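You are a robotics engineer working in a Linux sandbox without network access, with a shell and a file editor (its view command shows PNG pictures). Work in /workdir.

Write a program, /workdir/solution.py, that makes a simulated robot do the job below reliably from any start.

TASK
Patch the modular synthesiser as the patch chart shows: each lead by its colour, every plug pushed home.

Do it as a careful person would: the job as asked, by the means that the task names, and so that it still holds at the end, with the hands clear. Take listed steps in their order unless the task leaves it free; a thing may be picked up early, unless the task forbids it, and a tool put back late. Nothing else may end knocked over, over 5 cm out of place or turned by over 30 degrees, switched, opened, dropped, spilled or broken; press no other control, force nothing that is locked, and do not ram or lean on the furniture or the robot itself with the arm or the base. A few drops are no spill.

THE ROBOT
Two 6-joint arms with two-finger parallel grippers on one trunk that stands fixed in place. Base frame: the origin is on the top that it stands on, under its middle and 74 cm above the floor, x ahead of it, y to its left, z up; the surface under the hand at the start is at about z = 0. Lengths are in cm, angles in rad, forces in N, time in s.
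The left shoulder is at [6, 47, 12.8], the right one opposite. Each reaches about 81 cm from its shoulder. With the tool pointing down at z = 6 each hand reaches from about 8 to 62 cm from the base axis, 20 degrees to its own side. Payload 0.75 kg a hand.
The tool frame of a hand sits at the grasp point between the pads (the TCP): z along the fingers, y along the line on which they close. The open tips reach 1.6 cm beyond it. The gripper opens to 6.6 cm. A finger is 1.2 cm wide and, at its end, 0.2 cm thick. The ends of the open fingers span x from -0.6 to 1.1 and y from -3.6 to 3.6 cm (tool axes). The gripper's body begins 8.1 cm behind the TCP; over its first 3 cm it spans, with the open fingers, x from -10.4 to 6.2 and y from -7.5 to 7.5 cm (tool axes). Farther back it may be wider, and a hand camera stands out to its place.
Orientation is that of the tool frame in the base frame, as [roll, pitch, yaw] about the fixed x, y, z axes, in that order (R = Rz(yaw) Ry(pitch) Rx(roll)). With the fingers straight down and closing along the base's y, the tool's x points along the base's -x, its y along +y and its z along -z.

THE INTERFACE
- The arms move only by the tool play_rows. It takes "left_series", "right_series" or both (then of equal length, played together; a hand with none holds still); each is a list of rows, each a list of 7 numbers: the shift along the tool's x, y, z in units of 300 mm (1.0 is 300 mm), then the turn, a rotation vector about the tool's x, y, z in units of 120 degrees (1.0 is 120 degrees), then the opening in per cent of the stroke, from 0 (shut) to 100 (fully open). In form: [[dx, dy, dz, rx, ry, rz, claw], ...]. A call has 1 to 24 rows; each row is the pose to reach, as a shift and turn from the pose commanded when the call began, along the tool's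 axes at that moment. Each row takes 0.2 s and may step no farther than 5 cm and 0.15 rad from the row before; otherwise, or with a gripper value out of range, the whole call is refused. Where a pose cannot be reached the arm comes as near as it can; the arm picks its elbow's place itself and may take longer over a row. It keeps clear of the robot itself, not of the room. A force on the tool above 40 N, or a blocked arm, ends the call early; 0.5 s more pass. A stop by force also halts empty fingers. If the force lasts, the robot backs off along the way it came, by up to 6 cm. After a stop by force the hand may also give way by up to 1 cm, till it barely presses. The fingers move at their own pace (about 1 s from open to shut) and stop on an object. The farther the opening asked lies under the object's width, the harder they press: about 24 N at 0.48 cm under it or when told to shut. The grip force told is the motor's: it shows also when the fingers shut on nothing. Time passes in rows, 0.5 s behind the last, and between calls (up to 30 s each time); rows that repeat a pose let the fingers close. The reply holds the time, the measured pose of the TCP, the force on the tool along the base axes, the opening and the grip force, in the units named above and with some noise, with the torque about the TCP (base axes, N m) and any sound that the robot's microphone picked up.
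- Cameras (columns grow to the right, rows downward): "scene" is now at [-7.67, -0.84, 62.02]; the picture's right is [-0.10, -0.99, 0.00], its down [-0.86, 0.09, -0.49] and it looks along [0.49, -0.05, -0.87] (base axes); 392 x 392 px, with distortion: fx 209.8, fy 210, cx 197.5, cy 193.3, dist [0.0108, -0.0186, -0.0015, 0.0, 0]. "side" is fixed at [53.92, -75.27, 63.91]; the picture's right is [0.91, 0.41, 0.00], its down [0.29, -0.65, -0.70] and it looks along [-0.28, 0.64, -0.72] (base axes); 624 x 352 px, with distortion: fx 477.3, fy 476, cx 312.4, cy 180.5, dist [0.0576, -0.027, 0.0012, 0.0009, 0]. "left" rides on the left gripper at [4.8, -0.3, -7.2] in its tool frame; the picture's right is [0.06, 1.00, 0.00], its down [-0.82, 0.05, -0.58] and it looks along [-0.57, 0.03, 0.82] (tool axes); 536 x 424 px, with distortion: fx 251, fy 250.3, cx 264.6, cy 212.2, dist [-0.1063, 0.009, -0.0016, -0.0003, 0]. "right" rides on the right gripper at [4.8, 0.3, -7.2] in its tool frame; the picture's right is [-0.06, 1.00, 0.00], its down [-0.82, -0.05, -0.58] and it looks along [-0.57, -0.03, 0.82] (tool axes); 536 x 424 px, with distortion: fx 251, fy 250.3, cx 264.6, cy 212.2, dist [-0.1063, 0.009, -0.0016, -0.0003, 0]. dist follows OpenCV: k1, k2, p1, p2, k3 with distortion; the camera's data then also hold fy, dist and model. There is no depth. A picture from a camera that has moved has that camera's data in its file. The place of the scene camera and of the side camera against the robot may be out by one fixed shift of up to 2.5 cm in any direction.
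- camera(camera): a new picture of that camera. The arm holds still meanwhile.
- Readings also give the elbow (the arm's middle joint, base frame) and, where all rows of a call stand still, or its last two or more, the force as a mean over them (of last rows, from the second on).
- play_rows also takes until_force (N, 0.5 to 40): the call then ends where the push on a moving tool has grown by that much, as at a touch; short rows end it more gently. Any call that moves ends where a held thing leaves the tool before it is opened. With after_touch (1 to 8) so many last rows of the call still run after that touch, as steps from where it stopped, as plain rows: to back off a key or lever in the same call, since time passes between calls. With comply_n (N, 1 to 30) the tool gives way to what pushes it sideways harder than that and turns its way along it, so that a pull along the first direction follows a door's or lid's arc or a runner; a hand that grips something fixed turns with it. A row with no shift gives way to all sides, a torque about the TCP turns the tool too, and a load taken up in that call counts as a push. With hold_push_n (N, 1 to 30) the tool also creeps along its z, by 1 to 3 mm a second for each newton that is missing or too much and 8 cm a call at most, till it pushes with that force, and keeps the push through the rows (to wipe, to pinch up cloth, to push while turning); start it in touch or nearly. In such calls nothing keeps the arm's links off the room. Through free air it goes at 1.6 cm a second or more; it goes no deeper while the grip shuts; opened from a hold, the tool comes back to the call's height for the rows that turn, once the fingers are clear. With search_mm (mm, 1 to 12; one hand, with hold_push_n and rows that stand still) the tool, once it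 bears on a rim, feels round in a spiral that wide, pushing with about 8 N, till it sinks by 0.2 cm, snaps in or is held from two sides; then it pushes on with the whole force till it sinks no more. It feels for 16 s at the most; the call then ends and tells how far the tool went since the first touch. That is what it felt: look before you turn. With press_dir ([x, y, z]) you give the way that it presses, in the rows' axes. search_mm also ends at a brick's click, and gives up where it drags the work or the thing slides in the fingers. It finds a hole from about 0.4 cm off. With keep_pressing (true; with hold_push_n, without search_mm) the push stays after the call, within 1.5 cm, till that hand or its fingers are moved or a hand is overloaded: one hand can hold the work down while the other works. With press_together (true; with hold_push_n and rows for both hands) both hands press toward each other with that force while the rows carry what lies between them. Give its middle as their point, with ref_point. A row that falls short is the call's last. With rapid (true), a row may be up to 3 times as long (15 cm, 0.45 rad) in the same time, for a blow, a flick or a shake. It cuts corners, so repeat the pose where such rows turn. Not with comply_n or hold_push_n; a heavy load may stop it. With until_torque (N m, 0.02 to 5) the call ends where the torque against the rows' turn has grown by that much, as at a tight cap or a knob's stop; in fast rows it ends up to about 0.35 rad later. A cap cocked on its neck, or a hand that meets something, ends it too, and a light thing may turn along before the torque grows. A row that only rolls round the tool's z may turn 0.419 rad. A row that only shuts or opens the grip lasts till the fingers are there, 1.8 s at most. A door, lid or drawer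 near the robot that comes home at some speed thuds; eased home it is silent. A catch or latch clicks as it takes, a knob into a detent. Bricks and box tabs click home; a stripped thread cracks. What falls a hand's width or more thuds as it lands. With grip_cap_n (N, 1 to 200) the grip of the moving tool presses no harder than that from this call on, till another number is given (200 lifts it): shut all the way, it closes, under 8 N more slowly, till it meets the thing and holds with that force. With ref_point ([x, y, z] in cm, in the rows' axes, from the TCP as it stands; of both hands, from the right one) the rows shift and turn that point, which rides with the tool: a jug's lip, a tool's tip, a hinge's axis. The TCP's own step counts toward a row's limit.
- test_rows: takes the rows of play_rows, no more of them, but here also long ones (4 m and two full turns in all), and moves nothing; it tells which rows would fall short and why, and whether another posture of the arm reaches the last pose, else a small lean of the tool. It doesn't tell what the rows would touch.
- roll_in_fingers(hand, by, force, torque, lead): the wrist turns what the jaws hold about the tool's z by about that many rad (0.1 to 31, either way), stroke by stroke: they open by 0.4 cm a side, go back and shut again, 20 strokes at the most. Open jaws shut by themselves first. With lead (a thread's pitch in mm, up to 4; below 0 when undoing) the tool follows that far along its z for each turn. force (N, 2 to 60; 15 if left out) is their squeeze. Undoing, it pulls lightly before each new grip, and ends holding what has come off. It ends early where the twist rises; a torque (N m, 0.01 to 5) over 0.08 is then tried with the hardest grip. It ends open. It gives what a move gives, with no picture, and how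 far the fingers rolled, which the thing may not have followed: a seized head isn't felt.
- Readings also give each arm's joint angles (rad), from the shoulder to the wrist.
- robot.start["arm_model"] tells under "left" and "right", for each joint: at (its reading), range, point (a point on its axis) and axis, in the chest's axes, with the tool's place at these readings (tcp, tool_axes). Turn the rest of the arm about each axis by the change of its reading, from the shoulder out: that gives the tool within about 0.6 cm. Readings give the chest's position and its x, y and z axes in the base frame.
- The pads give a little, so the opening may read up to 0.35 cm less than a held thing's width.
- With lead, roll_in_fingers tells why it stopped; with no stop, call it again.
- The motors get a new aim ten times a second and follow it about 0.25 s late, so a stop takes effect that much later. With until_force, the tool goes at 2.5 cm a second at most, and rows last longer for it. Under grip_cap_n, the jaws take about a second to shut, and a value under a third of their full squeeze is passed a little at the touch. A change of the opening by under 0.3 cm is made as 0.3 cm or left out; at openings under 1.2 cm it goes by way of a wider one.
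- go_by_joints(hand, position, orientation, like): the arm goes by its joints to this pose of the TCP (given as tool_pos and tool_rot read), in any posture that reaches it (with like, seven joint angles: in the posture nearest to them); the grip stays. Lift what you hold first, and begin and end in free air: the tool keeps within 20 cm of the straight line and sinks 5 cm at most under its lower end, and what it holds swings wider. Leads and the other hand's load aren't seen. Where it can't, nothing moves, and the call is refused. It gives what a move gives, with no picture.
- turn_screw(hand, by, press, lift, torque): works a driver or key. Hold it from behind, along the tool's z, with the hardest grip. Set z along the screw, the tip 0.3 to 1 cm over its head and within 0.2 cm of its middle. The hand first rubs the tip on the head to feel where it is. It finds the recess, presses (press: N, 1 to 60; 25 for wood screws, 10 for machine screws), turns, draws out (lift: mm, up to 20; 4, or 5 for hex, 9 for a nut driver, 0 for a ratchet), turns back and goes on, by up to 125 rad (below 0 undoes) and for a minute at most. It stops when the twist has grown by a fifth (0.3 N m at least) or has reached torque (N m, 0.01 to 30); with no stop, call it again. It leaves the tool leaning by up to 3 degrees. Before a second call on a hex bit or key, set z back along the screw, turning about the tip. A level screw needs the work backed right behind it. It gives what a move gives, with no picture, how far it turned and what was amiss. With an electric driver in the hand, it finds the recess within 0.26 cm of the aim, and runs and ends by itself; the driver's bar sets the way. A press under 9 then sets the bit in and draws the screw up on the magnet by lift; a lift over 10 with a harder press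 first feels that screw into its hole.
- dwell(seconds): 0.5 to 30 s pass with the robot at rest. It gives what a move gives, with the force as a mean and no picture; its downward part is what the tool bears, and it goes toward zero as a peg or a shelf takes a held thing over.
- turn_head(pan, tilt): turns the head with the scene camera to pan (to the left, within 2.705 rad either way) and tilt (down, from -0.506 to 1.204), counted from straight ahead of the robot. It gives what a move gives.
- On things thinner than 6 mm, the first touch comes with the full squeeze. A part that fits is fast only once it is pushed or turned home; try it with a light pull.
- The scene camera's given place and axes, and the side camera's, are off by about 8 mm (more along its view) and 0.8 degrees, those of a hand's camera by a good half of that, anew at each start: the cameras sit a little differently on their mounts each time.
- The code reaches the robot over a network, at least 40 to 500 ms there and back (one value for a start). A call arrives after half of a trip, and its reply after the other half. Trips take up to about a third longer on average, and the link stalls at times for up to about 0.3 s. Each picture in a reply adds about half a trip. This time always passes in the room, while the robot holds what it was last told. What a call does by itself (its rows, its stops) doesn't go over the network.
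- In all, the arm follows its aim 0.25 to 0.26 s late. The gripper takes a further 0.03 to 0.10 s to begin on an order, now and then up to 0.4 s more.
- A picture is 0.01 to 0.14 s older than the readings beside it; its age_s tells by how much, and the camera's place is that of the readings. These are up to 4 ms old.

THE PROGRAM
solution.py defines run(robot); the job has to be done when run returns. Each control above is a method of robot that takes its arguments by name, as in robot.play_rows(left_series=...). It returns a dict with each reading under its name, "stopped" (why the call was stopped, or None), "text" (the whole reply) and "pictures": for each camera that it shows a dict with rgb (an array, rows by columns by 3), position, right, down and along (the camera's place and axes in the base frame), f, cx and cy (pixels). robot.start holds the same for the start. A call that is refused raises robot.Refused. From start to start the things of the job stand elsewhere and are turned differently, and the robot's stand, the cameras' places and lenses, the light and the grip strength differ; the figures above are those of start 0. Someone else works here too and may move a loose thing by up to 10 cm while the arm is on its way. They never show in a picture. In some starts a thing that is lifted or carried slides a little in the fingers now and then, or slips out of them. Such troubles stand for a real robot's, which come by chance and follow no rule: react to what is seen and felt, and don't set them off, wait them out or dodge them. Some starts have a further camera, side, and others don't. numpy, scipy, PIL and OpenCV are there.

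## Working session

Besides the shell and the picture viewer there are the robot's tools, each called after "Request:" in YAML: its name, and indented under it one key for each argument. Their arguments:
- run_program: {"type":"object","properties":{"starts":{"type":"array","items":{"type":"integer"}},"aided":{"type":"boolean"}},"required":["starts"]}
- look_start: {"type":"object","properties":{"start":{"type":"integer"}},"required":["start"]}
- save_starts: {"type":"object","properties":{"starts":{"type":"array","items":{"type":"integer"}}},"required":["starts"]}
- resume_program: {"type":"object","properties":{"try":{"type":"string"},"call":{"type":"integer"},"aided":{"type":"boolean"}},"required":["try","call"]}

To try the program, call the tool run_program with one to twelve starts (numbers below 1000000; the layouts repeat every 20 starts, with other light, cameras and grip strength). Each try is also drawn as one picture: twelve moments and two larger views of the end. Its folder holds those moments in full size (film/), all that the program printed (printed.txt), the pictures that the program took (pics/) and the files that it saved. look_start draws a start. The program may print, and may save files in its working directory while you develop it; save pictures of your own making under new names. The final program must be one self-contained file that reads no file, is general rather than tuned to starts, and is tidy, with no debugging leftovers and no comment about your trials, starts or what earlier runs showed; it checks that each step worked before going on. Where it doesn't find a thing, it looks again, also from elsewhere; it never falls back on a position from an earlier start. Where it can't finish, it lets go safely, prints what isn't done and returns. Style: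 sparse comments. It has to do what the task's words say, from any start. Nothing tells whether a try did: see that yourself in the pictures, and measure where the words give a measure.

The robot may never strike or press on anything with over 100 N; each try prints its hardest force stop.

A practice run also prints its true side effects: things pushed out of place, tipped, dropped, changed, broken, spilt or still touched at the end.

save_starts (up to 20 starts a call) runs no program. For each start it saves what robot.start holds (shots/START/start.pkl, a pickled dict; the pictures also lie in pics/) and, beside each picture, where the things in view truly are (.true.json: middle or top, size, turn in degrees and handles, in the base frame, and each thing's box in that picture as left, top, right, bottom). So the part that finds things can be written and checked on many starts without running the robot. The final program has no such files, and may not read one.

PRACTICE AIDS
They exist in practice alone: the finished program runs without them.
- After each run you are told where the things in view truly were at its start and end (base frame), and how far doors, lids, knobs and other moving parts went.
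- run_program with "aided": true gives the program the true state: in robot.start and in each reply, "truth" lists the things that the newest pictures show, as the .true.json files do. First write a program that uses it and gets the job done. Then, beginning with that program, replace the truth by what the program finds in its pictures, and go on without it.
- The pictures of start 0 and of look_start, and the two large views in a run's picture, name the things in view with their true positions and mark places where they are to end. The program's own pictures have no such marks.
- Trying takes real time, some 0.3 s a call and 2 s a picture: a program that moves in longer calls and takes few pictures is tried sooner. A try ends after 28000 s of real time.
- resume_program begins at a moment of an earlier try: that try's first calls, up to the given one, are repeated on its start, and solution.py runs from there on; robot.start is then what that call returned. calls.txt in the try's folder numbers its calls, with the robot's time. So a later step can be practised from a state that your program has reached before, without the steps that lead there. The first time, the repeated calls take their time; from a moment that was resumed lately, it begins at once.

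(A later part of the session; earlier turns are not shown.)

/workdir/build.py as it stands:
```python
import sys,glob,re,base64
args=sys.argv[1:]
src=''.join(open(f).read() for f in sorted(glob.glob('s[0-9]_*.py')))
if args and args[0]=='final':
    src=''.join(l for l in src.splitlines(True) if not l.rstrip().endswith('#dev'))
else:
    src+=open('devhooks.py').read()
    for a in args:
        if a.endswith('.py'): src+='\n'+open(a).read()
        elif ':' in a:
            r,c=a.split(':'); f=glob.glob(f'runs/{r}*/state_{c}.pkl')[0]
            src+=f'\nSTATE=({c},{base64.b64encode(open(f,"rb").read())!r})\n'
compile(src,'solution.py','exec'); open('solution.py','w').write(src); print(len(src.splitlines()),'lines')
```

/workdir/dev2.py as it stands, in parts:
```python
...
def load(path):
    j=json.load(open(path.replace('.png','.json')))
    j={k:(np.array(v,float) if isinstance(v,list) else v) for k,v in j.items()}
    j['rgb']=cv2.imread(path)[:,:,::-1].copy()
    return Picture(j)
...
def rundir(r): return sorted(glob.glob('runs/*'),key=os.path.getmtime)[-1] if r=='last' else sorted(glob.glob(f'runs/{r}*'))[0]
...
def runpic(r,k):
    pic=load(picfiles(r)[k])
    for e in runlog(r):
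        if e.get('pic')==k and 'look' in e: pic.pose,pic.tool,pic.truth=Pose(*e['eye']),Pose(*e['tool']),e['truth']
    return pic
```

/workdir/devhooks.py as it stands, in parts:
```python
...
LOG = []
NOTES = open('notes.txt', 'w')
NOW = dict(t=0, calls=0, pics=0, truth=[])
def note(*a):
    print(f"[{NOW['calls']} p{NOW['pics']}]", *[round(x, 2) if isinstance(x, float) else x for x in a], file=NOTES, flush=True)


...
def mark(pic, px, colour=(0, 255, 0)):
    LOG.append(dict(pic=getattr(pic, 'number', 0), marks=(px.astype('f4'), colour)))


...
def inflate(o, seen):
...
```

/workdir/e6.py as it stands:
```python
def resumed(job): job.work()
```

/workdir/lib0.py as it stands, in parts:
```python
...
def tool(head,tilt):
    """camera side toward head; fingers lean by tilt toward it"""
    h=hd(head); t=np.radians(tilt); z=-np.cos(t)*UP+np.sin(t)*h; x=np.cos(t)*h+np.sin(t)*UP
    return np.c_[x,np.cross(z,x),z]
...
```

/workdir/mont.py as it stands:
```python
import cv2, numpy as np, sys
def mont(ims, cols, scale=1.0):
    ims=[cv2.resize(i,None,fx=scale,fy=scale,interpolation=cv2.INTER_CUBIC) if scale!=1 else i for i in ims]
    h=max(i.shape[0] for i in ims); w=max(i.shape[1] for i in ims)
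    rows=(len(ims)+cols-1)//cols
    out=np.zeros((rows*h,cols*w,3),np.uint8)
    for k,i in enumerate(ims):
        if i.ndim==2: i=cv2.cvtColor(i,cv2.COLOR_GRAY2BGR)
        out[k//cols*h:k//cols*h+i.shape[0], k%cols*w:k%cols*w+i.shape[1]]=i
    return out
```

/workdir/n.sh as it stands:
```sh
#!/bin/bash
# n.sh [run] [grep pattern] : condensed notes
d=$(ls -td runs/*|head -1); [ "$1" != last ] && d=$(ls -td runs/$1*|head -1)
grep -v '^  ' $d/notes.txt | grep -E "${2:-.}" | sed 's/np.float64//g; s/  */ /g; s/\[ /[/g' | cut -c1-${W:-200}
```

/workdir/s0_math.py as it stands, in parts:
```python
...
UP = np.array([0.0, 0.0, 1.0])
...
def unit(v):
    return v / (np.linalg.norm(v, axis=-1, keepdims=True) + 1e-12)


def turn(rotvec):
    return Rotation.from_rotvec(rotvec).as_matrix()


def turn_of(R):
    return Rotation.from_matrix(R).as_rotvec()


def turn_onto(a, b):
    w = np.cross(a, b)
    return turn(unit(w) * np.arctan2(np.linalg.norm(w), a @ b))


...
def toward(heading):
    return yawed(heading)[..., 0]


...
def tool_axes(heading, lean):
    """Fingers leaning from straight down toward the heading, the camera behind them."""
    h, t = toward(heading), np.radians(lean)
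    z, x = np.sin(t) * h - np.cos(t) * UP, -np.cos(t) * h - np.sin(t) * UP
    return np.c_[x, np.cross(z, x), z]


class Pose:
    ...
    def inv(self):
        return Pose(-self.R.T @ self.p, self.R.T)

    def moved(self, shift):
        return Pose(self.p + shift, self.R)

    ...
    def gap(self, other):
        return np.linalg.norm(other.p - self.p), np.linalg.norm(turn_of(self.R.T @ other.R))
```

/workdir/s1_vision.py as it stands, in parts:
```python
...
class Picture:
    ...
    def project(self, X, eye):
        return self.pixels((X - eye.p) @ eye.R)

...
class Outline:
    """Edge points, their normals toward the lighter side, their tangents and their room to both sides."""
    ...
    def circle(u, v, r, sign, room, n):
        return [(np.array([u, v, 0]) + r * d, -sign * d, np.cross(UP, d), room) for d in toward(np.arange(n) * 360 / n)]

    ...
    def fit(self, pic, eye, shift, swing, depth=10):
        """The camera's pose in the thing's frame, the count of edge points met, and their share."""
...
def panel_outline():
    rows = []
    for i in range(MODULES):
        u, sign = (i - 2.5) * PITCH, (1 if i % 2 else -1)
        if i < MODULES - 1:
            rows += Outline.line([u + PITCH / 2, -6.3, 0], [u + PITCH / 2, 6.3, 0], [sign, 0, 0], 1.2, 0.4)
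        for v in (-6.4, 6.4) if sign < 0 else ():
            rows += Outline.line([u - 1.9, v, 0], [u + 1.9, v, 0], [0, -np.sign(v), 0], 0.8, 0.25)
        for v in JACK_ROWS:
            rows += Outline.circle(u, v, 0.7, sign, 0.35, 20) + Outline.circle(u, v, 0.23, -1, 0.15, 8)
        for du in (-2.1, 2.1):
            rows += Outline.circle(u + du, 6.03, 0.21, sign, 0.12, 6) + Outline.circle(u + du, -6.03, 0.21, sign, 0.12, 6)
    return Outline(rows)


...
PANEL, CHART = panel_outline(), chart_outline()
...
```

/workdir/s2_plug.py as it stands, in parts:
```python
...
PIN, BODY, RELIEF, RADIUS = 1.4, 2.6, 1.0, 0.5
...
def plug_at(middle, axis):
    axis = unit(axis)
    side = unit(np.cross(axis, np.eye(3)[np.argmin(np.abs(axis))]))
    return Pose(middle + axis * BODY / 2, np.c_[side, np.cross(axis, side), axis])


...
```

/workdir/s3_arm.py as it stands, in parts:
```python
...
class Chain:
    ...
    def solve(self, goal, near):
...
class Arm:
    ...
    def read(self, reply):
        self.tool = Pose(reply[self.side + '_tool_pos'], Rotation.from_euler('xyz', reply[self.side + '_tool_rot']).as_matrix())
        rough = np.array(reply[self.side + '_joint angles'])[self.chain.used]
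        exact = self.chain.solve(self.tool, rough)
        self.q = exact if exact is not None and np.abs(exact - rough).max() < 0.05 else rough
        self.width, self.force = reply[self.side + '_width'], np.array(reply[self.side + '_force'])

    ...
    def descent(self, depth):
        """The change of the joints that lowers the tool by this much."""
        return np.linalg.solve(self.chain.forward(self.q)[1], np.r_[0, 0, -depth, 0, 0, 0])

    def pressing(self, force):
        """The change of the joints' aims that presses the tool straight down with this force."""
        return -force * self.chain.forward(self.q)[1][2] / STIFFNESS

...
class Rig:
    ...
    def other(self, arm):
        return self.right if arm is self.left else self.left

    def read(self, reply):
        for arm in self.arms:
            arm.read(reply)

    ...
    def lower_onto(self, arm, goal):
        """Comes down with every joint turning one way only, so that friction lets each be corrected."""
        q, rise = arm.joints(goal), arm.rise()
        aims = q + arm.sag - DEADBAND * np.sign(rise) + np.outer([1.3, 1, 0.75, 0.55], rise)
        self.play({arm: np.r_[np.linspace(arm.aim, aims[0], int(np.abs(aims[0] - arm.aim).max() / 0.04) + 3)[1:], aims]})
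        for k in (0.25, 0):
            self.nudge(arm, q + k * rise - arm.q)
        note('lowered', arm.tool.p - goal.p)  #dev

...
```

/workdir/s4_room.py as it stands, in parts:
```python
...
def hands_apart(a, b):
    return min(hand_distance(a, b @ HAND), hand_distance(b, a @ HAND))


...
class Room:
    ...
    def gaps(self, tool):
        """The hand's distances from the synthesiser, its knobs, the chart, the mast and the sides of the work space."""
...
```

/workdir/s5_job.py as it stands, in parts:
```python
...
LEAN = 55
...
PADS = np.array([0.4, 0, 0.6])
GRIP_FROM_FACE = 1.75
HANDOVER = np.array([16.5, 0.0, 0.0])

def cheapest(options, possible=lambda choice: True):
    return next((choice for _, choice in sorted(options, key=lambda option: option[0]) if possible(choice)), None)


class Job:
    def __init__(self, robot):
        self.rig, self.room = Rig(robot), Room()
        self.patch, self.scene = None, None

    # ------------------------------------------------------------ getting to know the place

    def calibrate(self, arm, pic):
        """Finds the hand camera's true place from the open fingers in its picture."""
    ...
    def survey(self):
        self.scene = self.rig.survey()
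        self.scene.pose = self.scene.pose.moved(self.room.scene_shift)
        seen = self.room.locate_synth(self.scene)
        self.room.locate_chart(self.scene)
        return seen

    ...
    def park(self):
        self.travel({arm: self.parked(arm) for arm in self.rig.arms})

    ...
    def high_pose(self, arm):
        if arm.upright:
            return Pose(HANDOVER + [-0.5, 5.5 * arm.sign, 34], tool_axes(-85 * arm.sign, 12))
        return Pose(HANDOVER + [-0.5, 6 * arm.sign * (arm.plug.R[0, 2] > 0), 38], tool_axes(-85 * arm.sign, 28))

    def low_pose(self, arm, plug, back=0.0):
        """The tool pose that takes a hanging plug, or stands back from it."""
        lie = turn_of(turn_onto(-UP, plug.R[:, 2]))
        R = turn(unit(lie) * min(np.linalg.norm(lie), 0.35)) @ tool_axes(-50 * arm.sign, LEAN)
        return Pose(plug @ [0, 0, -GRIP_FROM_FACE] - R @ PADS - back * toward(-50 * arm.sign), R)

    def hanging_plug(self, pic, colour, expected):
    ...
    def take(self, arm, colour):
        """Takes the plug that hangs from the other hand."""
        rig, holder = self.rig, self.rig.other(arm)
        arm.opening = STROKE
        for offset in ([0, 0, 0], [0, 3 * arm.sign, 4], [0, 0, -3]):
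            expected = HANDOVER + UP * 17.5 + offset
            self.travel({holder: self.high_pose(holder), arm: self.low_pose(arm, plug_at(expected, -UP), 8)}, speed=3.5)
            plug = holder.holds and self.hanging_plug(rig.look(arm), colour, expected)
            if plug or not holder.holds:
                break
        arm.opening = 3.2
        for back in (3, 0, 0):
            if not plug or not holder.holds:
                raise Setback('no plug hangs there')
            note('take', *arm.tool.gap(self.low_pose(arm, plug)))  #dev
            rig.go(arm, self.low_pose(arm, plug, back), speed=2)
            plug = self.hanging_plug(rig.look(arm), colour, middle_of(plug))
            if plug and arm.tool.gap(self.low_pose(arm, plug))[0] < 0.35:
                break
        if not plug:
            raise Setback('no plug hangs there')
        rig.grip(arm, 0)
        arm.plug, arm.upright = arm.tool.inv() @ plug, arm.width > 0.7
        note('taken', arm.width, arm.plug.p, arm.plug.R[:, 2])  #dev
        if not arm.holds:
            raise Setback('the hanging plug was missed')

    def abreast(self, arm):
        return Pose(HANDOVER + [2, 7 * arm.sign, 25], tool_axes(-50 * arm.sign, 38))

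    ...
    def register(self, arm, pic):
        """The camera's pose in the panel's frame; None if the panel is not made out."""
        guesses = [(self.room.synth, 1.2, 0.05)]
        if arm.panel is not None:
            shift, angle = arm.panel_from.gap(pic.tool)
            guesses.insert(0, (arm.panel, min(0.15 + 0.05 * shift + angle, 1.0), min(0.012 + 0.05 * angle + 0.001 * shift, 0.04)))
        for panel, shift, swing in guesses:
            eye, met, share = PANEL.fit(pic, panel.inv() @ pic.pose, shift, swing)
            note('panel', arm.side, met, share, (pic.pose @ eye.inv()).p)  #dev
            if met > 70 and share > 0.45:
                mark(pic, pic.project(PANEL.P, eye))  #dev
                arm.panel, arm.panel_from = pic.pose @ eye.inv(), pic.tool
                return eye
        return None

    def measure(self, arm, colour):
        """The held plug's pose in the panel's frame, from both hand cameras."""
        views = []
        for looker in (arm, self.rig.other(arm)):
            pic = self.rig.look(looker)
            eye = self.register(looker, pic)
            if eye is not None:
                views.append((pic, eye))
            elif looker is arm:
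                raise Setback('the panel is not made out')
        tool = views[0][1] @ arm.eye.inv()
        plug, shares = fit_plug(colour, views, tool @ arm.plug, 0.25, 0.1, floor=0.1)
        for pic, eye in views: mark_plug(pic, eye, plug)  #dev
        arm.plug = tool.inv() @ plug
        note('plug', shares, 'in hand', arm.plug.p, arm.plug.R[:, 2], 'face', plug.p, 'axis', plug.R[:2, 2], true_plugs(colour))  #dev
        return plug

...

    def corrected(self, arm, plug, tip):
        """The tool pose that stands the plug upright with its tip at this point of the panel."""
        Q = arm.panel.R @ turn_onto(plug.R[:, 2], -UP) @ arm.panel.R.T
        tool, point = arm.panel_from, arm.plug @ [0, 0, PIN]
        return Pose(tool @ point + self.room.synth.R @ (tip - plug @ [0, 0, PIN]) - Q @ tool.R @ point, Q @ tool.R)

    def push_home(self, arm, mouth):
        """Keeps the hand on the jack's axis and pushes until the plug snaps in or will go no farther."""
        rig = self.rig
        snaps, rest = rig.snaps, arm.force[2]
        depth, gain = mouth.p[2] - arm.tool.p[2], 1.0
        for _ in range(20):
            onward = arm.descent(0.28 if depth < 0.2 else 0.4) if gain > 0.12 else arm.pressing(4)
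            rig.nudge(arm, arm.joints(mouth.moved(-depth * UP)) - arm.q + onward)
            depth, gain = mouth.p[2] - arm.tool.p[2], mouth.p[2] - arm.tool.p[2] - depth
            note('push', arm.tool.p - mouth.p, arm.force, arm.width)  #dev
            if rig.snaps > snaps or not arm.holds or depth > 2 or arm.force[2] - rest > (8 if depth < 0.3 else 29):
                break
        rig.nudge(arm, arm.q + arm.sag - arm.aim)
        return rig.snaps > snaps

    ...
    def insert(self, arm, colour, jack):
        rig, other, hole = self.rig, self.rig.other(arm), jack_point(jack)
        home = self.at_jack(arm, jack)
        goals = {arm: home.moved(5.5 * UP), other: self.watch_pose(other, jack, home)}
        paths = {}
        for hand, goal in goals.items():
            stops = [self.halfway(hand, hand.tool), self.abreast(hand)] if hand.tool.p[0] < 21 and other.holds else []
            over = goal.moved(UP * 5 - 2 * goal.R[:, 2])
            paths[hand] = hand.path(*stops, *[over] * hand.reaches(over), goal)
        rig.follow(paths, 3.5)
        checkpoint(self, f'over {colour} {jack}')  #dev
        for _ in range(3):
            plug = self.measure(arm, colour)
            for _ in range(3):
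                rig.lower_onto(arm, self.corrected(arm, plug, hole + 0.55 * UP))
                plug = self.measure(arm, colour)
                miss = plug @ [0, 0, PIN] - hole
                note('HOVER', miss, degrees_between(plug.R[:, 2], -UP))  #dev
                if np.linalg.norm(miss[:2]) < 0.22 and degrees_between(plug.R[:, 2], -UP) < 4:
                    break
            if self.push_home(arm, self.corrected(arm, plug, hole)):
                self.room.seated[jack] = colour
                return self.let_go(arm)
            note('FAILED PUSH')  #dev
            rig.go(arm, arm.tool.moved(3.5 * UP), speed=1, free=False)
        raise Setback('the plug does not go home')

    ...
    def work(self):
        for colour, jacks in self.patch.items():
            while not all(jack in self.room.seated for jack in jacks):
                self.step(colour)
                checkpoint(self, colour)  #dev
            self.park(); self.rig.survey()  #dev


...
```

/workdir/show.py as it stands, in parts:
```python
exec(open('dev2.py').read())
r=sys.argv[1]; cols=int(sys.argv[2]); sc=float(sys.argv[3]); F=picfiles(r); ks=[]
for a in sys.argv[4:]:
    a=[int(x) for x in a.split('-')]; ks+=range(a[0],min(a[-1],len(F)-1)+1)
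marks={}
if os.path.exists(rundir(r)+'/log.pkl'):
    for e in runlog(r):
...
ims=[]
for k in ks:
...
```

View /workdir/v/a.png

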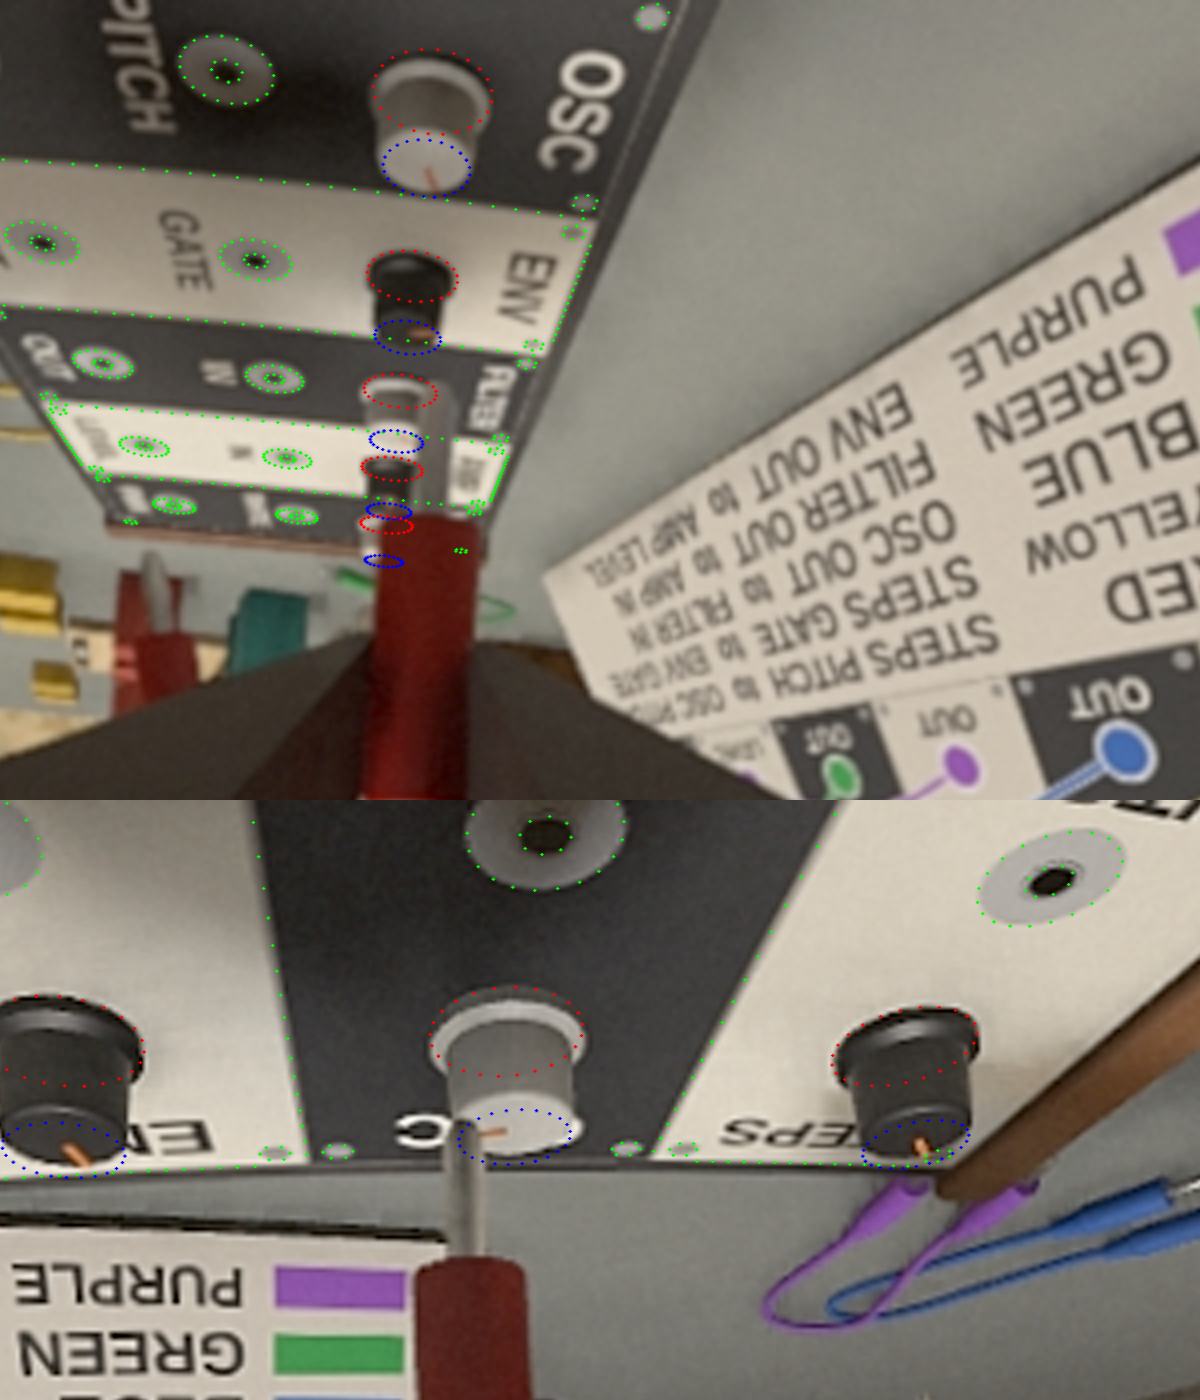

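```bash
cd /workdir && python3 - <<'E'
s=open('s1_vision.py').read()
s=s.replace('''        for du in (-2.1, 2.1):''','''        rows += [(P + [0, 0, 0.15 * (sign > 0)], *rest) for P, *rest in Outline.circle(u, 3.2, 0.9, sign, 0.45, 24)[12:]]
        for du in (-2.1, 2.1):''')
open('s1_vision.py','w').write(s)
s=open('s5_job.py').read()
a=s.index("        guesses = [(self.room.synth, 1.2, 0.05)]"); b=s.index("    def measure(")
s=s[:a]+'''        synth = self.room.synth
        guesses = [(synth.moved(ahead * synth.R[:, 1]), 1.2, 0.05) for ahead in (0, -2, 2)]
        if arm.panel is not None:
            shift, angle = arm.panel_from.gap(pic.tool)
            guesses.insert(0, (arm.panel, min(0.15 + 0.05 * shift + angle, 1.0), min(0.012 + 0.05 * angle + 0.001 * shift, 0.04)))
        fits = []
        for panel, shift, swing in guesses:
            eye, met, share = PANEL.fit(pic, panel.inv() @ pic.pose, shift, swing)
            note('panel', arm.side, met, share, (pic.pose @ eye.inv()).p)  #dev
            if met > 70 and share > 0.42:
                fits.append((-met, eye))
                if share > 0.55:
                    break
        eye = cheapest(fits)
        if eye is not None:
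            mark(pic, pic.project(PANEL.P, eye))  #dev
            arm.panel, arm.panel_from = pic.pose @ eye.inv(), pic.tool
        return eye

'''+s[b:]
s=s.replace("goals = {arm: home.moved(5.5 * UP), other","goals = {arm: home.moved(2 * UP - 3.5 * home.R[:, 2]), other")
s=s.replace("over = goal.moved(UP * 5 - 2 * goal.R[:, 2])","over = goal.moved(UP * 3 - 4 * goal.R[:, 2])")
open('s5_job.py','w').write(s)
s=open('s3_arm.py').read()
s=s.replace("np.outer([1.3, 1, 0.75, 0.55], rise)","np.outer([1.1, 0.9, 0.7, 0.5], rise)")
open('s3_arm.py','w').write(s)
E
python3 - <<'E'
import os; os.chdir('/workdir')
exec(open('dev2.py').read())
exec(open('devhooks.py').read().replace("open('notes.txt', 'w')","sys.stdout"))
job=inflate(pickle.load(open(rundir('last')+'/state_36.pkl','rb')),{})
job.register(job.rig.left,runpic('last',16))
E
python3 build.py e6.py 014:35
```

```text
[0 p0] panel left 227 0.75 [28.22 -4.64  4.95]
1262 lines
```

Request:
resume_program:
  try: "014_start0"
  call: 35
  aided: true

```text
start 0: the program ran to its end; ended at 141 s after 62 calls; force stops 0; side effects: synth yellow lead a is still touched; synth yellow lead is still touched; picture: runs/015_start0/film.png
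truly, at the start (base frame, cm): red synth lead middle [29.1, 23.5, 0.2]; red plug middle [21.3, 22.4, 0.5], turned 112.0 degrees; red plug middle [22.6, 19.0, 0.5], turned 112.0 degrees; yellow synth lead middle [21.3, -23.7, 0.2]; yellow plug middle [13.4, -23.0, 0.5], turned 98.0 degrees; yellow plug middle [13.9, -26.6, 0.5], turned 98.0 degrees; blue synth lead middle [48.4, 27.7, 0.2]; blue plug middle [41.3, 31.3, 0.5], turned 77.0 degrees; blue plug middle [40.5, 27.8, 0.5], turned 76.0 degrees; green synth lead middle [47.9, -41.6, 0.2]; green plug middle [42.3, -36.0, 0.5], turned 58.0 degrees; green plug middle [40.4, -39.1, 0.5], turned 58.0 degrees; purple synth lead middle [49.4, 23.9, 0.4]; purple plug middle [41.4, 23.4, 0.5], turned 105.0 degrees; purple plug middle [42.5, 20.3, 0.5], turned 104.0 degrees; modular synthesiser middle [30.2, -3.7, 3.1], turned -77.0 degrees
truly, at the end (base frame, cm): red synth lead middle [31.0, 5.7, 12.3]; red plug middle [27.4, 8.4, 6.1], turned 20.0 degrees; red plug middle [28.6, 3.5, 6.1], turned 124.0 degrees; yellow synth lead middle [19.0, -1.8, 29.6]; yellow plug middle [16.3, -6.1, 36.4], turned 173.0 degrees; yellow plug middle [20.7, -3.6, 16.9], turned -77.0 degrees; blue synth lead middle [48.4, 27.7, 0.2]; blue plug middle [41.3, 31.3, 0.5], turned 77.0 degrees; blue plug middle [40.5, 27.8, 0.5], turned 76.0 degrees; green synth lead middle [47.9, -41.6, 0.2]; green plug middle [42.3, -36.0, 0.5], turned 58.0 degrees; green plug middle [40.4, -39.1, 0.5], turned 58.0 degrees; purple synth lead middle [49.4, 23.9, 0.4]; purple plug middle [41.4, 23.4, 0.5], turned 105.0 degrees; purple plug middle [42.5, 20.3, 0.5], turned 104.0 degrees; modular synthesiser middle [30.3, -3.9, 3.1], turned -76.0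 degrees
<run_path>.Setback: the hanging plug was missed
```

```bash
cd /workdir && W=150 ./n.sh last 'CHECKPOINT over|HOVER|FAIL|snap|Setback|Error|taken|watch|real time|pinch '
```

```text
[35 p0] watch [8.08 2.94 8.38] 81.38 55.0
[36 p0] CHECKPOINT over red (0, 0) t 60.2
[43 p4] HOVER [-0.09 0.09 0.4 ] 0.65
[52 p4] TEXT ['heard: snap']
[55 p4] watch [-7.17 3.81 8.73] -68.62 55.0
[57 p4] CHECKPOINT over red (1, 0) t 84.5
[64 p8] HOVER [-0.03 -0.03 0.72] 3.04
[73 p8] TEXT ['heard: snap']
[80 p10] pinch right 1 -10
[97 p16] taken 0.0 [1.11 -0.42 3.71] [0.84 0. 0.55]
<run_path>.Setback: the hanging plug was missed
[97 p16] t 140.7 real time 160.5 cpu 3.7
```

```bash
cd /workdir && W=170 ./n.sh last 'push|hanging|take |lowered|plug \['; python3 show.py last 3 1.1 9 10 11 14-19
```

```text
[38 p2] plug [0.52, 0.46] in hand [1.77 -0.03 1.49] [0.8 0.01 0.6 ] face [-14.2 -1.16 4.64] axis [-0.02 0.08] [([25.7, 9.8, 10.8], 5), ([32.1, 1.0, 11.9], 3)]
[41 p2] lowered [-0.04 0.06 -0.05]
[43 p4] plug [0.48, 0.44] in hand [1.83 -0.01 1.44] [0.8 0.01 0.6 ] face [-12.78 0.19 1.8 ] axis [-0.01 0. ] [([27.4, 8.7, 8.0], 0), ([32.2, 1.1, 12.0], 3)]
[44 p4] push [0.11 0.06 0.02] [0.9 -0.2 2.5] 0.79
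[45 p4] push [0.09 0. -0.17] [-1.9 -0.3 6.4] 0.79
[46 p4] push [0.13 -0.01 -0.19] [-1.4 -1.3 8.5] 0.79
[47 p4] push [0.04 0.08 -0.59] [1. 1.4 6. ] 0.81
[48 p4] push [-0.01 0.05 -0.93] [1.3 1.9 7.4] 0.81
[49 p4] push [-0.02 0.02 -1.14] [-2.9 9.2 13.2] 0.81
[50 p4] push [-0.01 -0.01 -1.17] [-5. 7.5 17. ] 0.81
[51 p4] push [0.01 -0.04 -1.19] [-5.4 8.3 21.5] 0.81
[52 p4] push [-0.01 0. -1.79] [-0.5 5.9 16.4] 0.84
[59 p6] plug [0.78, 0.36] in hand [2.28 -0.03 1.42] [0.81 -0.01 0.59] face [-6.23 -2.54 3.89] axis [-0.01 0.04] [([27.4, 8.4, 6.1], 0), ([26.3, 1.5, 10.0], 1)]
[62 p6] lowered [-0.01 0.1 0.14]
[64 p8] plug [0.74, 0.38] in hand [2.3 -0.01 1.42] [0.83 0. 0.55] face [-7.64 0.14 2.12] axis [-0.01 -0.05] [([27.4, 8.4, 6.1], 0), ([28.7, 3.5, 8.2], 2)]
[65 p8] push [0.31 -0.03 0.2 ] [0.4 0.8 2.7] 0.77
[66 p8] push [0.05 -0.06 -0.14] [0.9 0.9 1.8] 0.77
[67 p8] push [0.05 -0.04 -0.26] [-0.2 0.5 4.2] 0.77
[68 p8] push [0.01 -0.01 -0.57] [-0.1 1.3 4.6] 0.75
[69 p8] push [0.02 0.01 -0.98] [-0.5 0.4 5.8] 0.75
[70 p8] push [0.05 0.04 -1.05] [0.2 0.7 8.4] 0.75
[71 p8] push [0.04 0.04 -1.1 ] [0.5 1.6 10.6] 0.75
[72 p8] push [0. -0.03 -1.26] [0.9 0. 13.7] 0.75
[73 p8] push [-0.05 -0.02 -1.67] [1.8 1.3 13.7] 0.73
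[90 p13] hanging [16.96 -1.44 18.38] [-0.07 -0.06 -1. ] 0.84 [([16.3, -6.2, 36.3], 54), ([18.8, -0.9, 18.5], 10)]
[90 p13] take 9.48 0.1
[92 p14] hanging [16.96 -0.69 18.72] [-0.08 -0.05 -1. ] 0.92 [([16.3, -6.2, 36.3], 54), ([18.8, -0.2, 18.4], 8)]
[92 p14] take 2.39 0.02
[94 p15] hanging [17.71 -1.48 18.07] [-0.12 0.01 -0.99] 0.78 [([16.3, -6.2, 36.4], 54), ([19.4, -0.8, 17.6], 5)]
[94 p15] hanging [17.65 -1.43 17.82] [0.28 -0.45 -0.85] 0.64 [([16.3, -6.2, 36.4], 54), ([19.4, -0.8, 17.6], 5)]
[94 p15] take 1.28 0.08
[96 p16] hanging [18.77 -3.34 17.37] [-0.15 0.03 -0.99] 0.82 [([16.3, -6.2, 36.4], 54), ([20.4, -2.6, 16.7], 4)]
<run_path>.Setback: the hanging plug was missed
```

View /workdir/v/a.png

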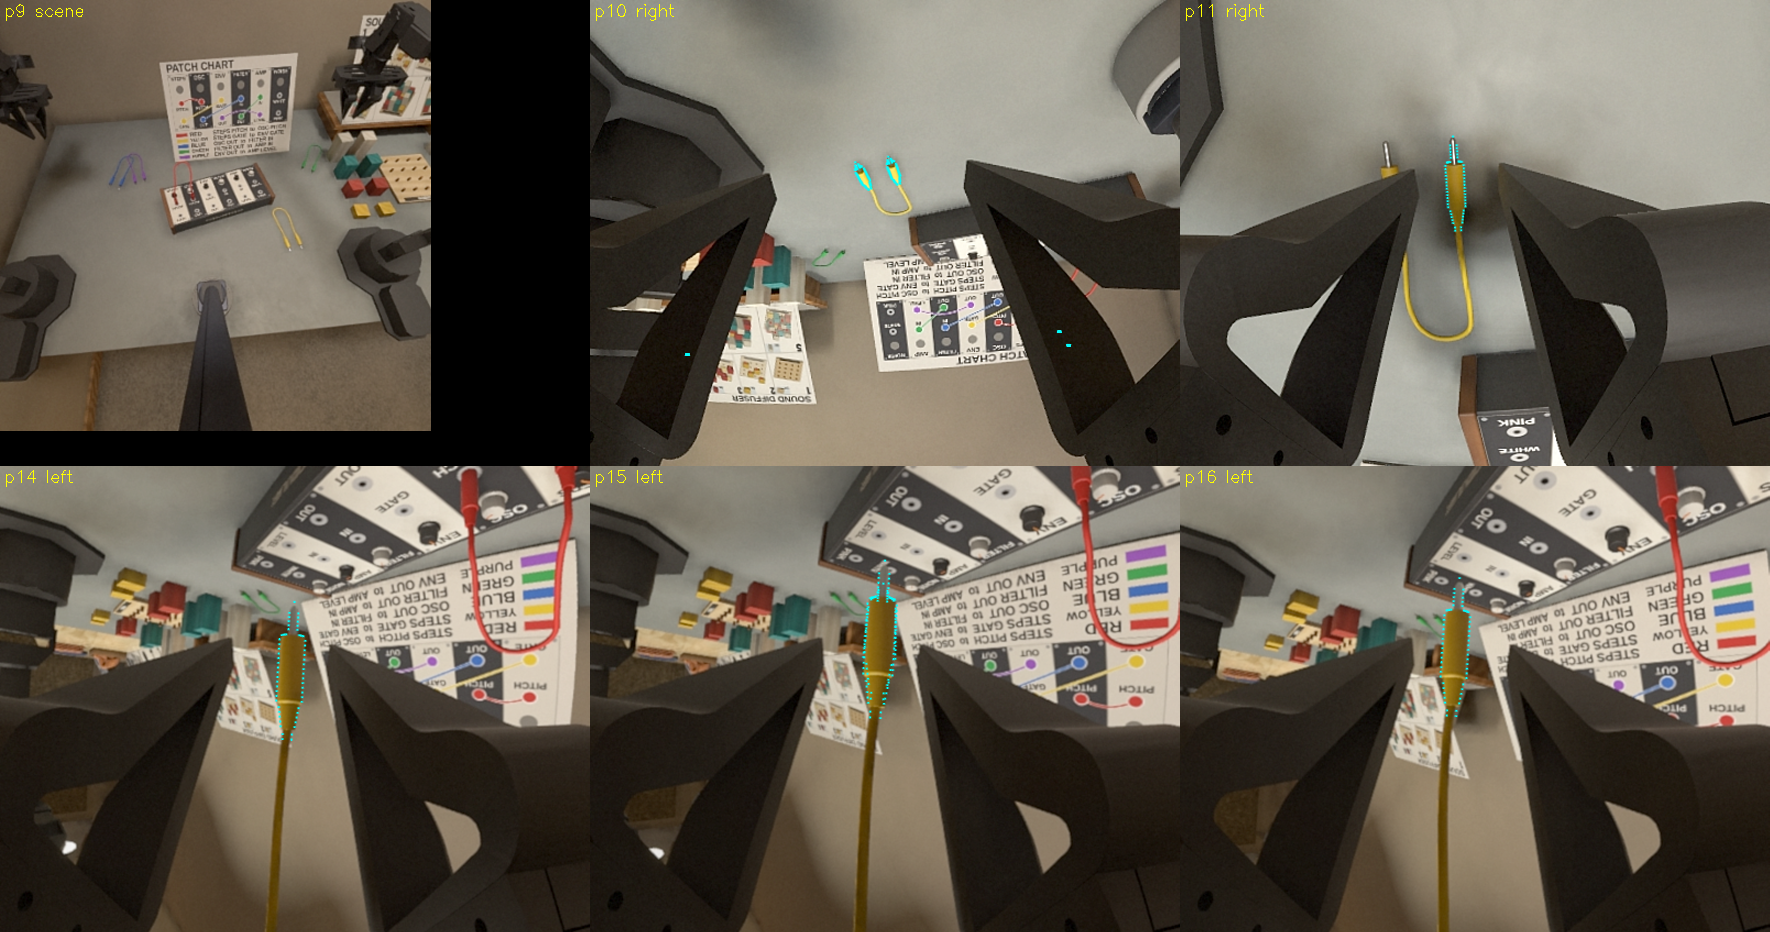

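```bash
cd /workdir && python3 - <<'E'
s=open('s5_job.py').read()
s=s.replace('''        """The tool pose that takes a hanging plug, or stands back from it."""
        lie = turn_of(turn_onto(-UP, plug.R[:, 2]))
        R = turn(unit(lie) * min(np.linalg.norm(lie), 0.35)) @ tool_axes(-50 * arm.sign, LEAN)
        return Pose(plug @ [0, 0, -GRIP_FROM_FACE] - R @ PADS - back * toward(-50 * arm.sign), R)
''','''        """The tool pose that takes a hanging plug, or stands back from it; rolled, so that its bracket passes the cable."""
        ahead = toward(-50 * arm.sign)
        slant = np.clip(np.degrees(np.arctan2(plug.R[:, 2] @ ahead, -plug.R[2, 2])), -18, 18)
        R = turn(-0.35 * arm.sign * ahead) @ tool_axes(-50 * arm.sign, LEAN + slant)
        return Pose(plug @ [0, 0, -GRIP_FROM_FACE] - R @ PADS - back * ahead, R)
''')
s=s.replace('''        arm.plug, arm.upright = arm.tool.inv() @ plug, arm.width > 0.7
''','''        arm.plug, arm.upright = between_pads(arm.tool.inv() @ plug), arm.width > 0.7
''')
s=s.replace('''class Job:''','''def between_pads(plug):
    """A plug's pose in the tool frame once the fingers have shut on it."""
    axis = unit(plug.R[:, 2] * [1, 0, 1])
    return plug_at(plug @ [0, 0, -GRIP_FROM_FACE] * [1, 0, 1] + axis * (GRIP_FROM_FACE - BODY / 2), axis)


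class Job:''')
s=s.replace('''    def corrected(self, arm, plug, tip):
        """The tool pose that stands the plug upright with its tip at this point of the panel."""
        Q = arm.panel.R @ turn_onto(plug.R[:, 2], -UP) @ arm.panel.R.T
''','''    def corrected(self, arm, plug, tip, righting=1.0):
        """The tool pose that stands the plug upright with its tip at this point of the panel."""
        Q = turn(righting * arm.panel.R @ turn_of(turn_onto(plug.R[:, 2], -UP)))
''').replace("self.push_home(arm, self.corrected(arm, plug, hole))","self.push_home(arm, self.corrected(arm, plug, hole, 0.3))")
s=s.replace('''            onward = arm.descent(0.28 if depth < 0.2 else 0.4) if gain > 0.12 else arm.pressing(4)
''','''            if depth < -0.15:
                onward = arm.descent(0.28 if np.linalg.norm((arm.tool.p - mouth.p)[:2]) < 0.13 else 0.1)
            else:
                onward = arm.descent(0.28 if depth < 0.2 else 0.4) if gain > 0.12 else arm.pressing(4)
''').replace("(8 if depth < 0.3 else 29)","(9 if depth < 0.4 else 29)")
s=s.replace("            self.park(); self.rig.survey()  #dev\n","")
open('s5_job.py','w').write(s)
E
python3 - <<'E'
import os; os.chdir('/workdir')
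exec(open('dev2.py').read())
exec(open('devhooks.py').read().replace("open('notes.txt', 'w')","sys.stdout"))
job=inflate(pickle.load(open(rundir('014')+'/state_35.pkl','rb')),{})
for arm in job.rig.arms:
  for z in (14,18):
   for back in (8,0):
    t=job.low_pose(arm,plug_at(HANDOVER+z*UP,-UP),back); o=job.rig.other(arm); print(t.p,t@[-10.4,0,-9.3],arm.chain.solve(t,arm.q),job.room.gaps(t),hands_apart(t,job.high_pose(o)))
E
ls runs/015_start0/state*; grep CHECK runs/015_start0/notes.txt
```

```text
[11.37  6.48 15.08] [13.94 10.8  28.09] [ 1.65 -0.16  2.35 -1.53  0.45  2.26] [11.14 17.76 36.75  4.06 30.42] 14.793926414275253
[16.51  0.35 15.08] [19.08  4.67 28.09] [ 1.48  0.03  2.13 -1.54  0.31  2.16] [ 9.16 13.38 32.09  3.37 36.55] 9.076687523681661
[11.37  6.48 19.08] [13.94 10.8  32.09] None [14.39 19.77 38.82  4.06 30.42] 14.177871896073523
[16.51  0.35 19.08] [19.08  4.67 32.09] [ 1.48 -0.04  2.06 -1.14  0.34  1.74] [12.92 15.88 34.15  3.37 36.55] 7.8372091946114075
[11.37 -6.48 15.08] [ 13.94 -10.8   28.09] [ 1.65 -0.16  2.35 -1.53  0.45  2.26] [13.23 20.28 37.16  4.06 30.42] 14.793926414275253
[16.51 -0.35 15.08] [19.08 -4.67 28.09] [ 1.48  0.03  2.13 -1.54  0.31  2.16] [ 9.24 14.55 32.56  3.37 36.55] 9.076687523681661
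[11.37 -6.48 19.08] [ 13.94 -10.8   32.09] None [16.07 22.07 39.23  4.06 30.42] 14.177871896073523
[16.51 -0.35 19.08] [19.08 -4.67 32.09] [ 1.48 -0.04  2.06 -1.14  0.34  1.74] [12.98 16.93 34.63  3.37 36.55] 7.8372091946114075
runs/015_start0/state_36.pkl
runs/015_start0/state_55.pkl
runs/015_start0/state_57.pkl
runs/015_start0/state_76.pkl
runs/015_start0/state_88.pkl
[36 p0] CHECKPOINT over red (0, 0) t 60.2
[55 p4] CHECKPOINT red t 78.3
[57 p4] CHECKPOINT over red (1, 0) t 84.5
[76 p8] CHECKPOINT red t 103.8
[88 p12] CHECKPOINT yellow t 129.7
```

```bash
cd /workdir && python3 - <<'E'
s=open('s5_job.py').read()
s=s.replace('''        ahead = toward(-50 * arm.sign)''','''        ahead = toward(-60 * arm.sign)''').replace("R = turn(-0.35 * arm.sign * ahead) @ tool_axes(-50 * arm.sign, LEAN + slant)","R = turn(0.33 * arm.sign * ahead) @ tool_axes(-60 * arm.sign, LEAN + slant)")
open('s5_job.py','w').write(s)
E
python3 - <<'E'
import os; os.chdir('/workdir')
exec(open('dev2.py').read())
exec(open('devhooks.py').read().replace("open('notes.txt', 'w')","sys.stdout"))
job=inflate(pickle.load(open(rundir('014')+'/state_35.pkl','rb')),{})
arm=job.rig.left
for z in (12,16,20,22):
   for back in (8,0):
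     for sl in (-15,0,15):
      t=job.low_pose(arm,plug_at(HANDOVER+z*UP,-UP+np.tan(np.radians(sl))*toward(-60.)),back); o=job.rig.other(arm); print(z,back,sl,arm.chain.solve(t,arm.q),job.room.gaps(t)[[0,3]],round(hands_apart(t,job.high_pose(o)),1))
E
python3 build.py e6.py 015:88
```

```text
12 8 -15 [ 1.71  0.    2.1  -0.92  0.83  1.12] [9.14 1.5 ] 10.7
12 8 0 [ 1.76 -0.03  2.29 -1.42  0.75  1.6 ] [9.19 2.55] 14.2
12 8 15 [ 1.78  0.01  2.45 -1.95  0.87  2.12] [9.29 3.93] 18.1
12 0 -15 [ 1.58  0.2   1.84 -0.87  0.79  0.95] [8.   1.85] 4.7
12 0 0 [ 1.61  0.15  2.05 -1.42  0.64  1.48] [8.06 1.58] 7.6
12 0 15 [ 1.61  0.17  2.22 -2.06  0.74  2.1 ] [8.03 1.6 ] 11.1
16 8 -15 [ 1.71 -0.06  2.02 -0.84  0.92  0.98] [12.61  1.5 ] 9.2
16 8 0 [ 1.76 -0.12  2.23 -1.27  0.78  1.39] [12.67  2.55] 13.1
16 8 15 [ 1.78 -0.11  2.4  -1.8   0.82  1.91] [12.78  3.93] 17.0
16 0 -15 [ 1.58  0.15  1.77 -0.78  0.87  0.82] [11.77  1.85] 2.1
16 0 0 [ 1.61  0.08  1.99 -1.26  0.67  1.27] [11.83  1.58] 5.3
16 0 15 [ 1.61  0.07  2.17 -1.91  0.68  1.9 ] [11.4  1.6] 9.3
20 8 -15 [ 1.71 -0.1   1.93 -0.77  1.02  0.86] [16.33  1.5 ] 8.3
20 8 0 [ 1.76 -0.18  2.14 -1.14  0.84  1.2 ] [16.39  2.55] 11.4
20 8 15 None [16.51  3.93] 15.1
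20 0 -15 [ 1.58  0.11  1.67 -0.72  0.96  0.72] [15.55  1.85] 1.3
20 0 0 [ 1.61  0.02  1.92 -1.11  0.72  1.08] [15.61  1.58] 4.8
20 0 15 [ 1.61 -0.01  2.12 -1.74  0.65  1.68] [15.08  1.6 ] 8.8
22 8 -15 [ 1.71 -0.12  1.88 -0.74  1.06  0.81] [18.22  1.5 ] 7.2
22 8 0 None [18.28  2.55] 10.3
22 8 15 None [18.4   3.93] 14.0
22 0 -15 [ 1.58  0.1   1.62 -0.69  1.01  0.67] [17.41  1.85] 0.7
22 0 0 [ 1.61 -0.    1.87 -1.05  0.75  1.  ] [17.47  1.58] 4.2
22 0 15 [ 1.61 -0.04  2.08 -1.64  0.64  1.57] [16.97  1.6 ] 7.6
1271 lines
```

```bash
cd /workdir && python3 - <<'E'
s=open('s5_job.py').read()
s=s.replace("-18, 18)","-8, 18)").replace("HANDOVER = np.array([16.5,","HANDOVER = np.array([17.5,")
s=s.replace("([0, 0, 0], [0, 3 * arm.sign, 4], [0, 0, -3])","([0, 0, 0], [2, -2 * arm.sign, 3], [0, 2 * arm.sign, -4])").replace("plug_at(expected, -UP), 8)","plug_at(expected, -UP), 7)")
s=s.replace("HANDOVER + [2, 7 * arm.sign, 25]","HANDOVER + [1, 7 * arm.sign, 25]").replace("hand.tool.p[0] < 21 and","hand.tool.p[0] < 22 and hand.tool.p[2] > 12 and")
open('s5_job.py','w').write(s)
E
python3 build.py e6.py 015:88
```

```text
1271 lines
```

Request:
resume_program:
  try: "015_start0"
  call: 88
  aided: true

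```text
start 0: the program ran to its end; ended at 290 s after 133 calls; force stops 1, the hardest at 40 N; side effects: synth blue lead a is still touched; synth blue lead b is still touched; synth blue lead is still touched; picture: runs/016_start0/film.png
truly, at the start (base frame, cm): red synth lead middle [29.1, 23.5, 0.2]; red plug middle [21.3, 22.4, 0.5], turned 112.0 degrees; red plug middle [22.6, 19.0, 0.5], turned 112.0 degrees; yellow synth lead middle [21.3, -23.7, 0.2]; yellow plug middle [13.4, -23.0, 0.5], turned 98.0 degrees; yellow plug middle [13.9, -26.6, 0.5], turned 98.0 degrees; blue synth lead middle [48.4, 27.7, 0.2]; blue plug middle [41.3, 31.3, 0.5], turned 77.0 degrees; blue plug middle [40.5, 27.8, 0.5], turned 76.0 degrees; green synth lead middle [47.9, -41.6, 0.2]; green plug middle [42.3, -36.0, 0.5], turned 58.0 degrees; green plug middle [40.4, -39.1, 0.5], turned 58.0 degrees; purple synth lead middle [49.4, 23.9, 0.4]; purple plug middle [41.4, 23.4, 0.5], turned 105.0 degrees; purple plug middle [42.5, 20.3, 0.5], turned 104.0 degrees; modular synthesiser middle [30.2, -3.7, 3.1], turned -77.0 degrees
truly, at the end (base frame, cm): red synth lead middle [31.1, 6.3, 11.9]; red plug middle [27.4, 8.4, 6.1], turned 21.0 degrees; red plug middle [28.6, 3.5, 6.1], turned 124.0 degrees; yellow synth lead middle [25.8, 2.5, 13.1]; yellow plug middle [29.8, -1.4, 6.1], turned -150.0 degrees; yellow plug middle [23.3, 7.5, 6.1], turned -4.0 degrees; blue synth lead middle [18.9, -1.3, 28.5]; blue plug middle [20.0, -3.5, 16.4], turned -105.0 degrees; blue plug middle [17.3, 7.2, 30.7], turned 15.0 degrees; green synth lead middle [47.9, -41.6, 0.2]; green plug middle [42.3, -36.0, 0.5], turned 58.0 degrees; green plug middle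 [40.4, -39.1, 0.5], turned 58.0 degrees; purple synth lead middle [49.4, 24.9, 0.2]; purple plug middle [41.2, 27.2, 0.5], turned 87.0 degrees; purple plug middle [42.4, 20.4, 0.5], turned 106.0 degrees; modular synthesiser middle [30.3, -3.9, 3.1], turned -76.0 degrees
<run_path>.Setback: a move was cut short: stopped in row 7 (right hand): the force on the tool passed its limit at 40 N (the readings are from after the stop); the commanded pose is now the measured one
```

```bash
cd /workdir && W=150 ./n.sh last 'CHECKPOINT over|HOVER|FAIL|Setback|Error|taken|watch|real time|pinch '
```

```text
[97 p4] taken 0.84 [1.64 -0. 1.86] [0.79 -0. 0.61]
[106 p7] taken 0.84 [1.74 0. 1.54] [0.86 0. 0.51]
[106 p7] watch [-5.92 4. 9.76] -68.62 45.0
[107 p7] CHECKPOINT over yellow (2, 0) t 158.7
[114 p11] HOVER [-0.09 -0.09 0.54] 2.8
[126 p11] FAILED PUSH
[134 p15] HOVER [-0.09 -0.01 0.83] 4.33
[139 p17] HOVER [-0.11 0.47 0.73] 5.88
[144 p19] HOVER [-0.04 0.21 0.8 ] 1.12
[153 p19] FAILED PUSH
[161 p23] HOVER [-0.15 0.1 0.82] 0.97
[174 p23] watch [10.78 -2.95 9.61] 51.38 55.0
[175 p23] CHECKPOINT over yellow (0, 1) t 231.6
[182 p27] HOVER [-0.14 0.22 0.14] 0.48
[187 p29] HOVER [-0.04 0.12 0.58] 1.01
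[203 p30] pinch left 1 0
[220 p36] taken 0.59 [1.87 0. 1.6 ] [0.67 0. 0.74]
<run_path>.Setback: a move was cut short: stopped in row 7 (right hand): the force on the tool passed its limit at 40 N (the readings are from after t
[221 p36] t 289.9 real time 398.88 cpu 7.59
```

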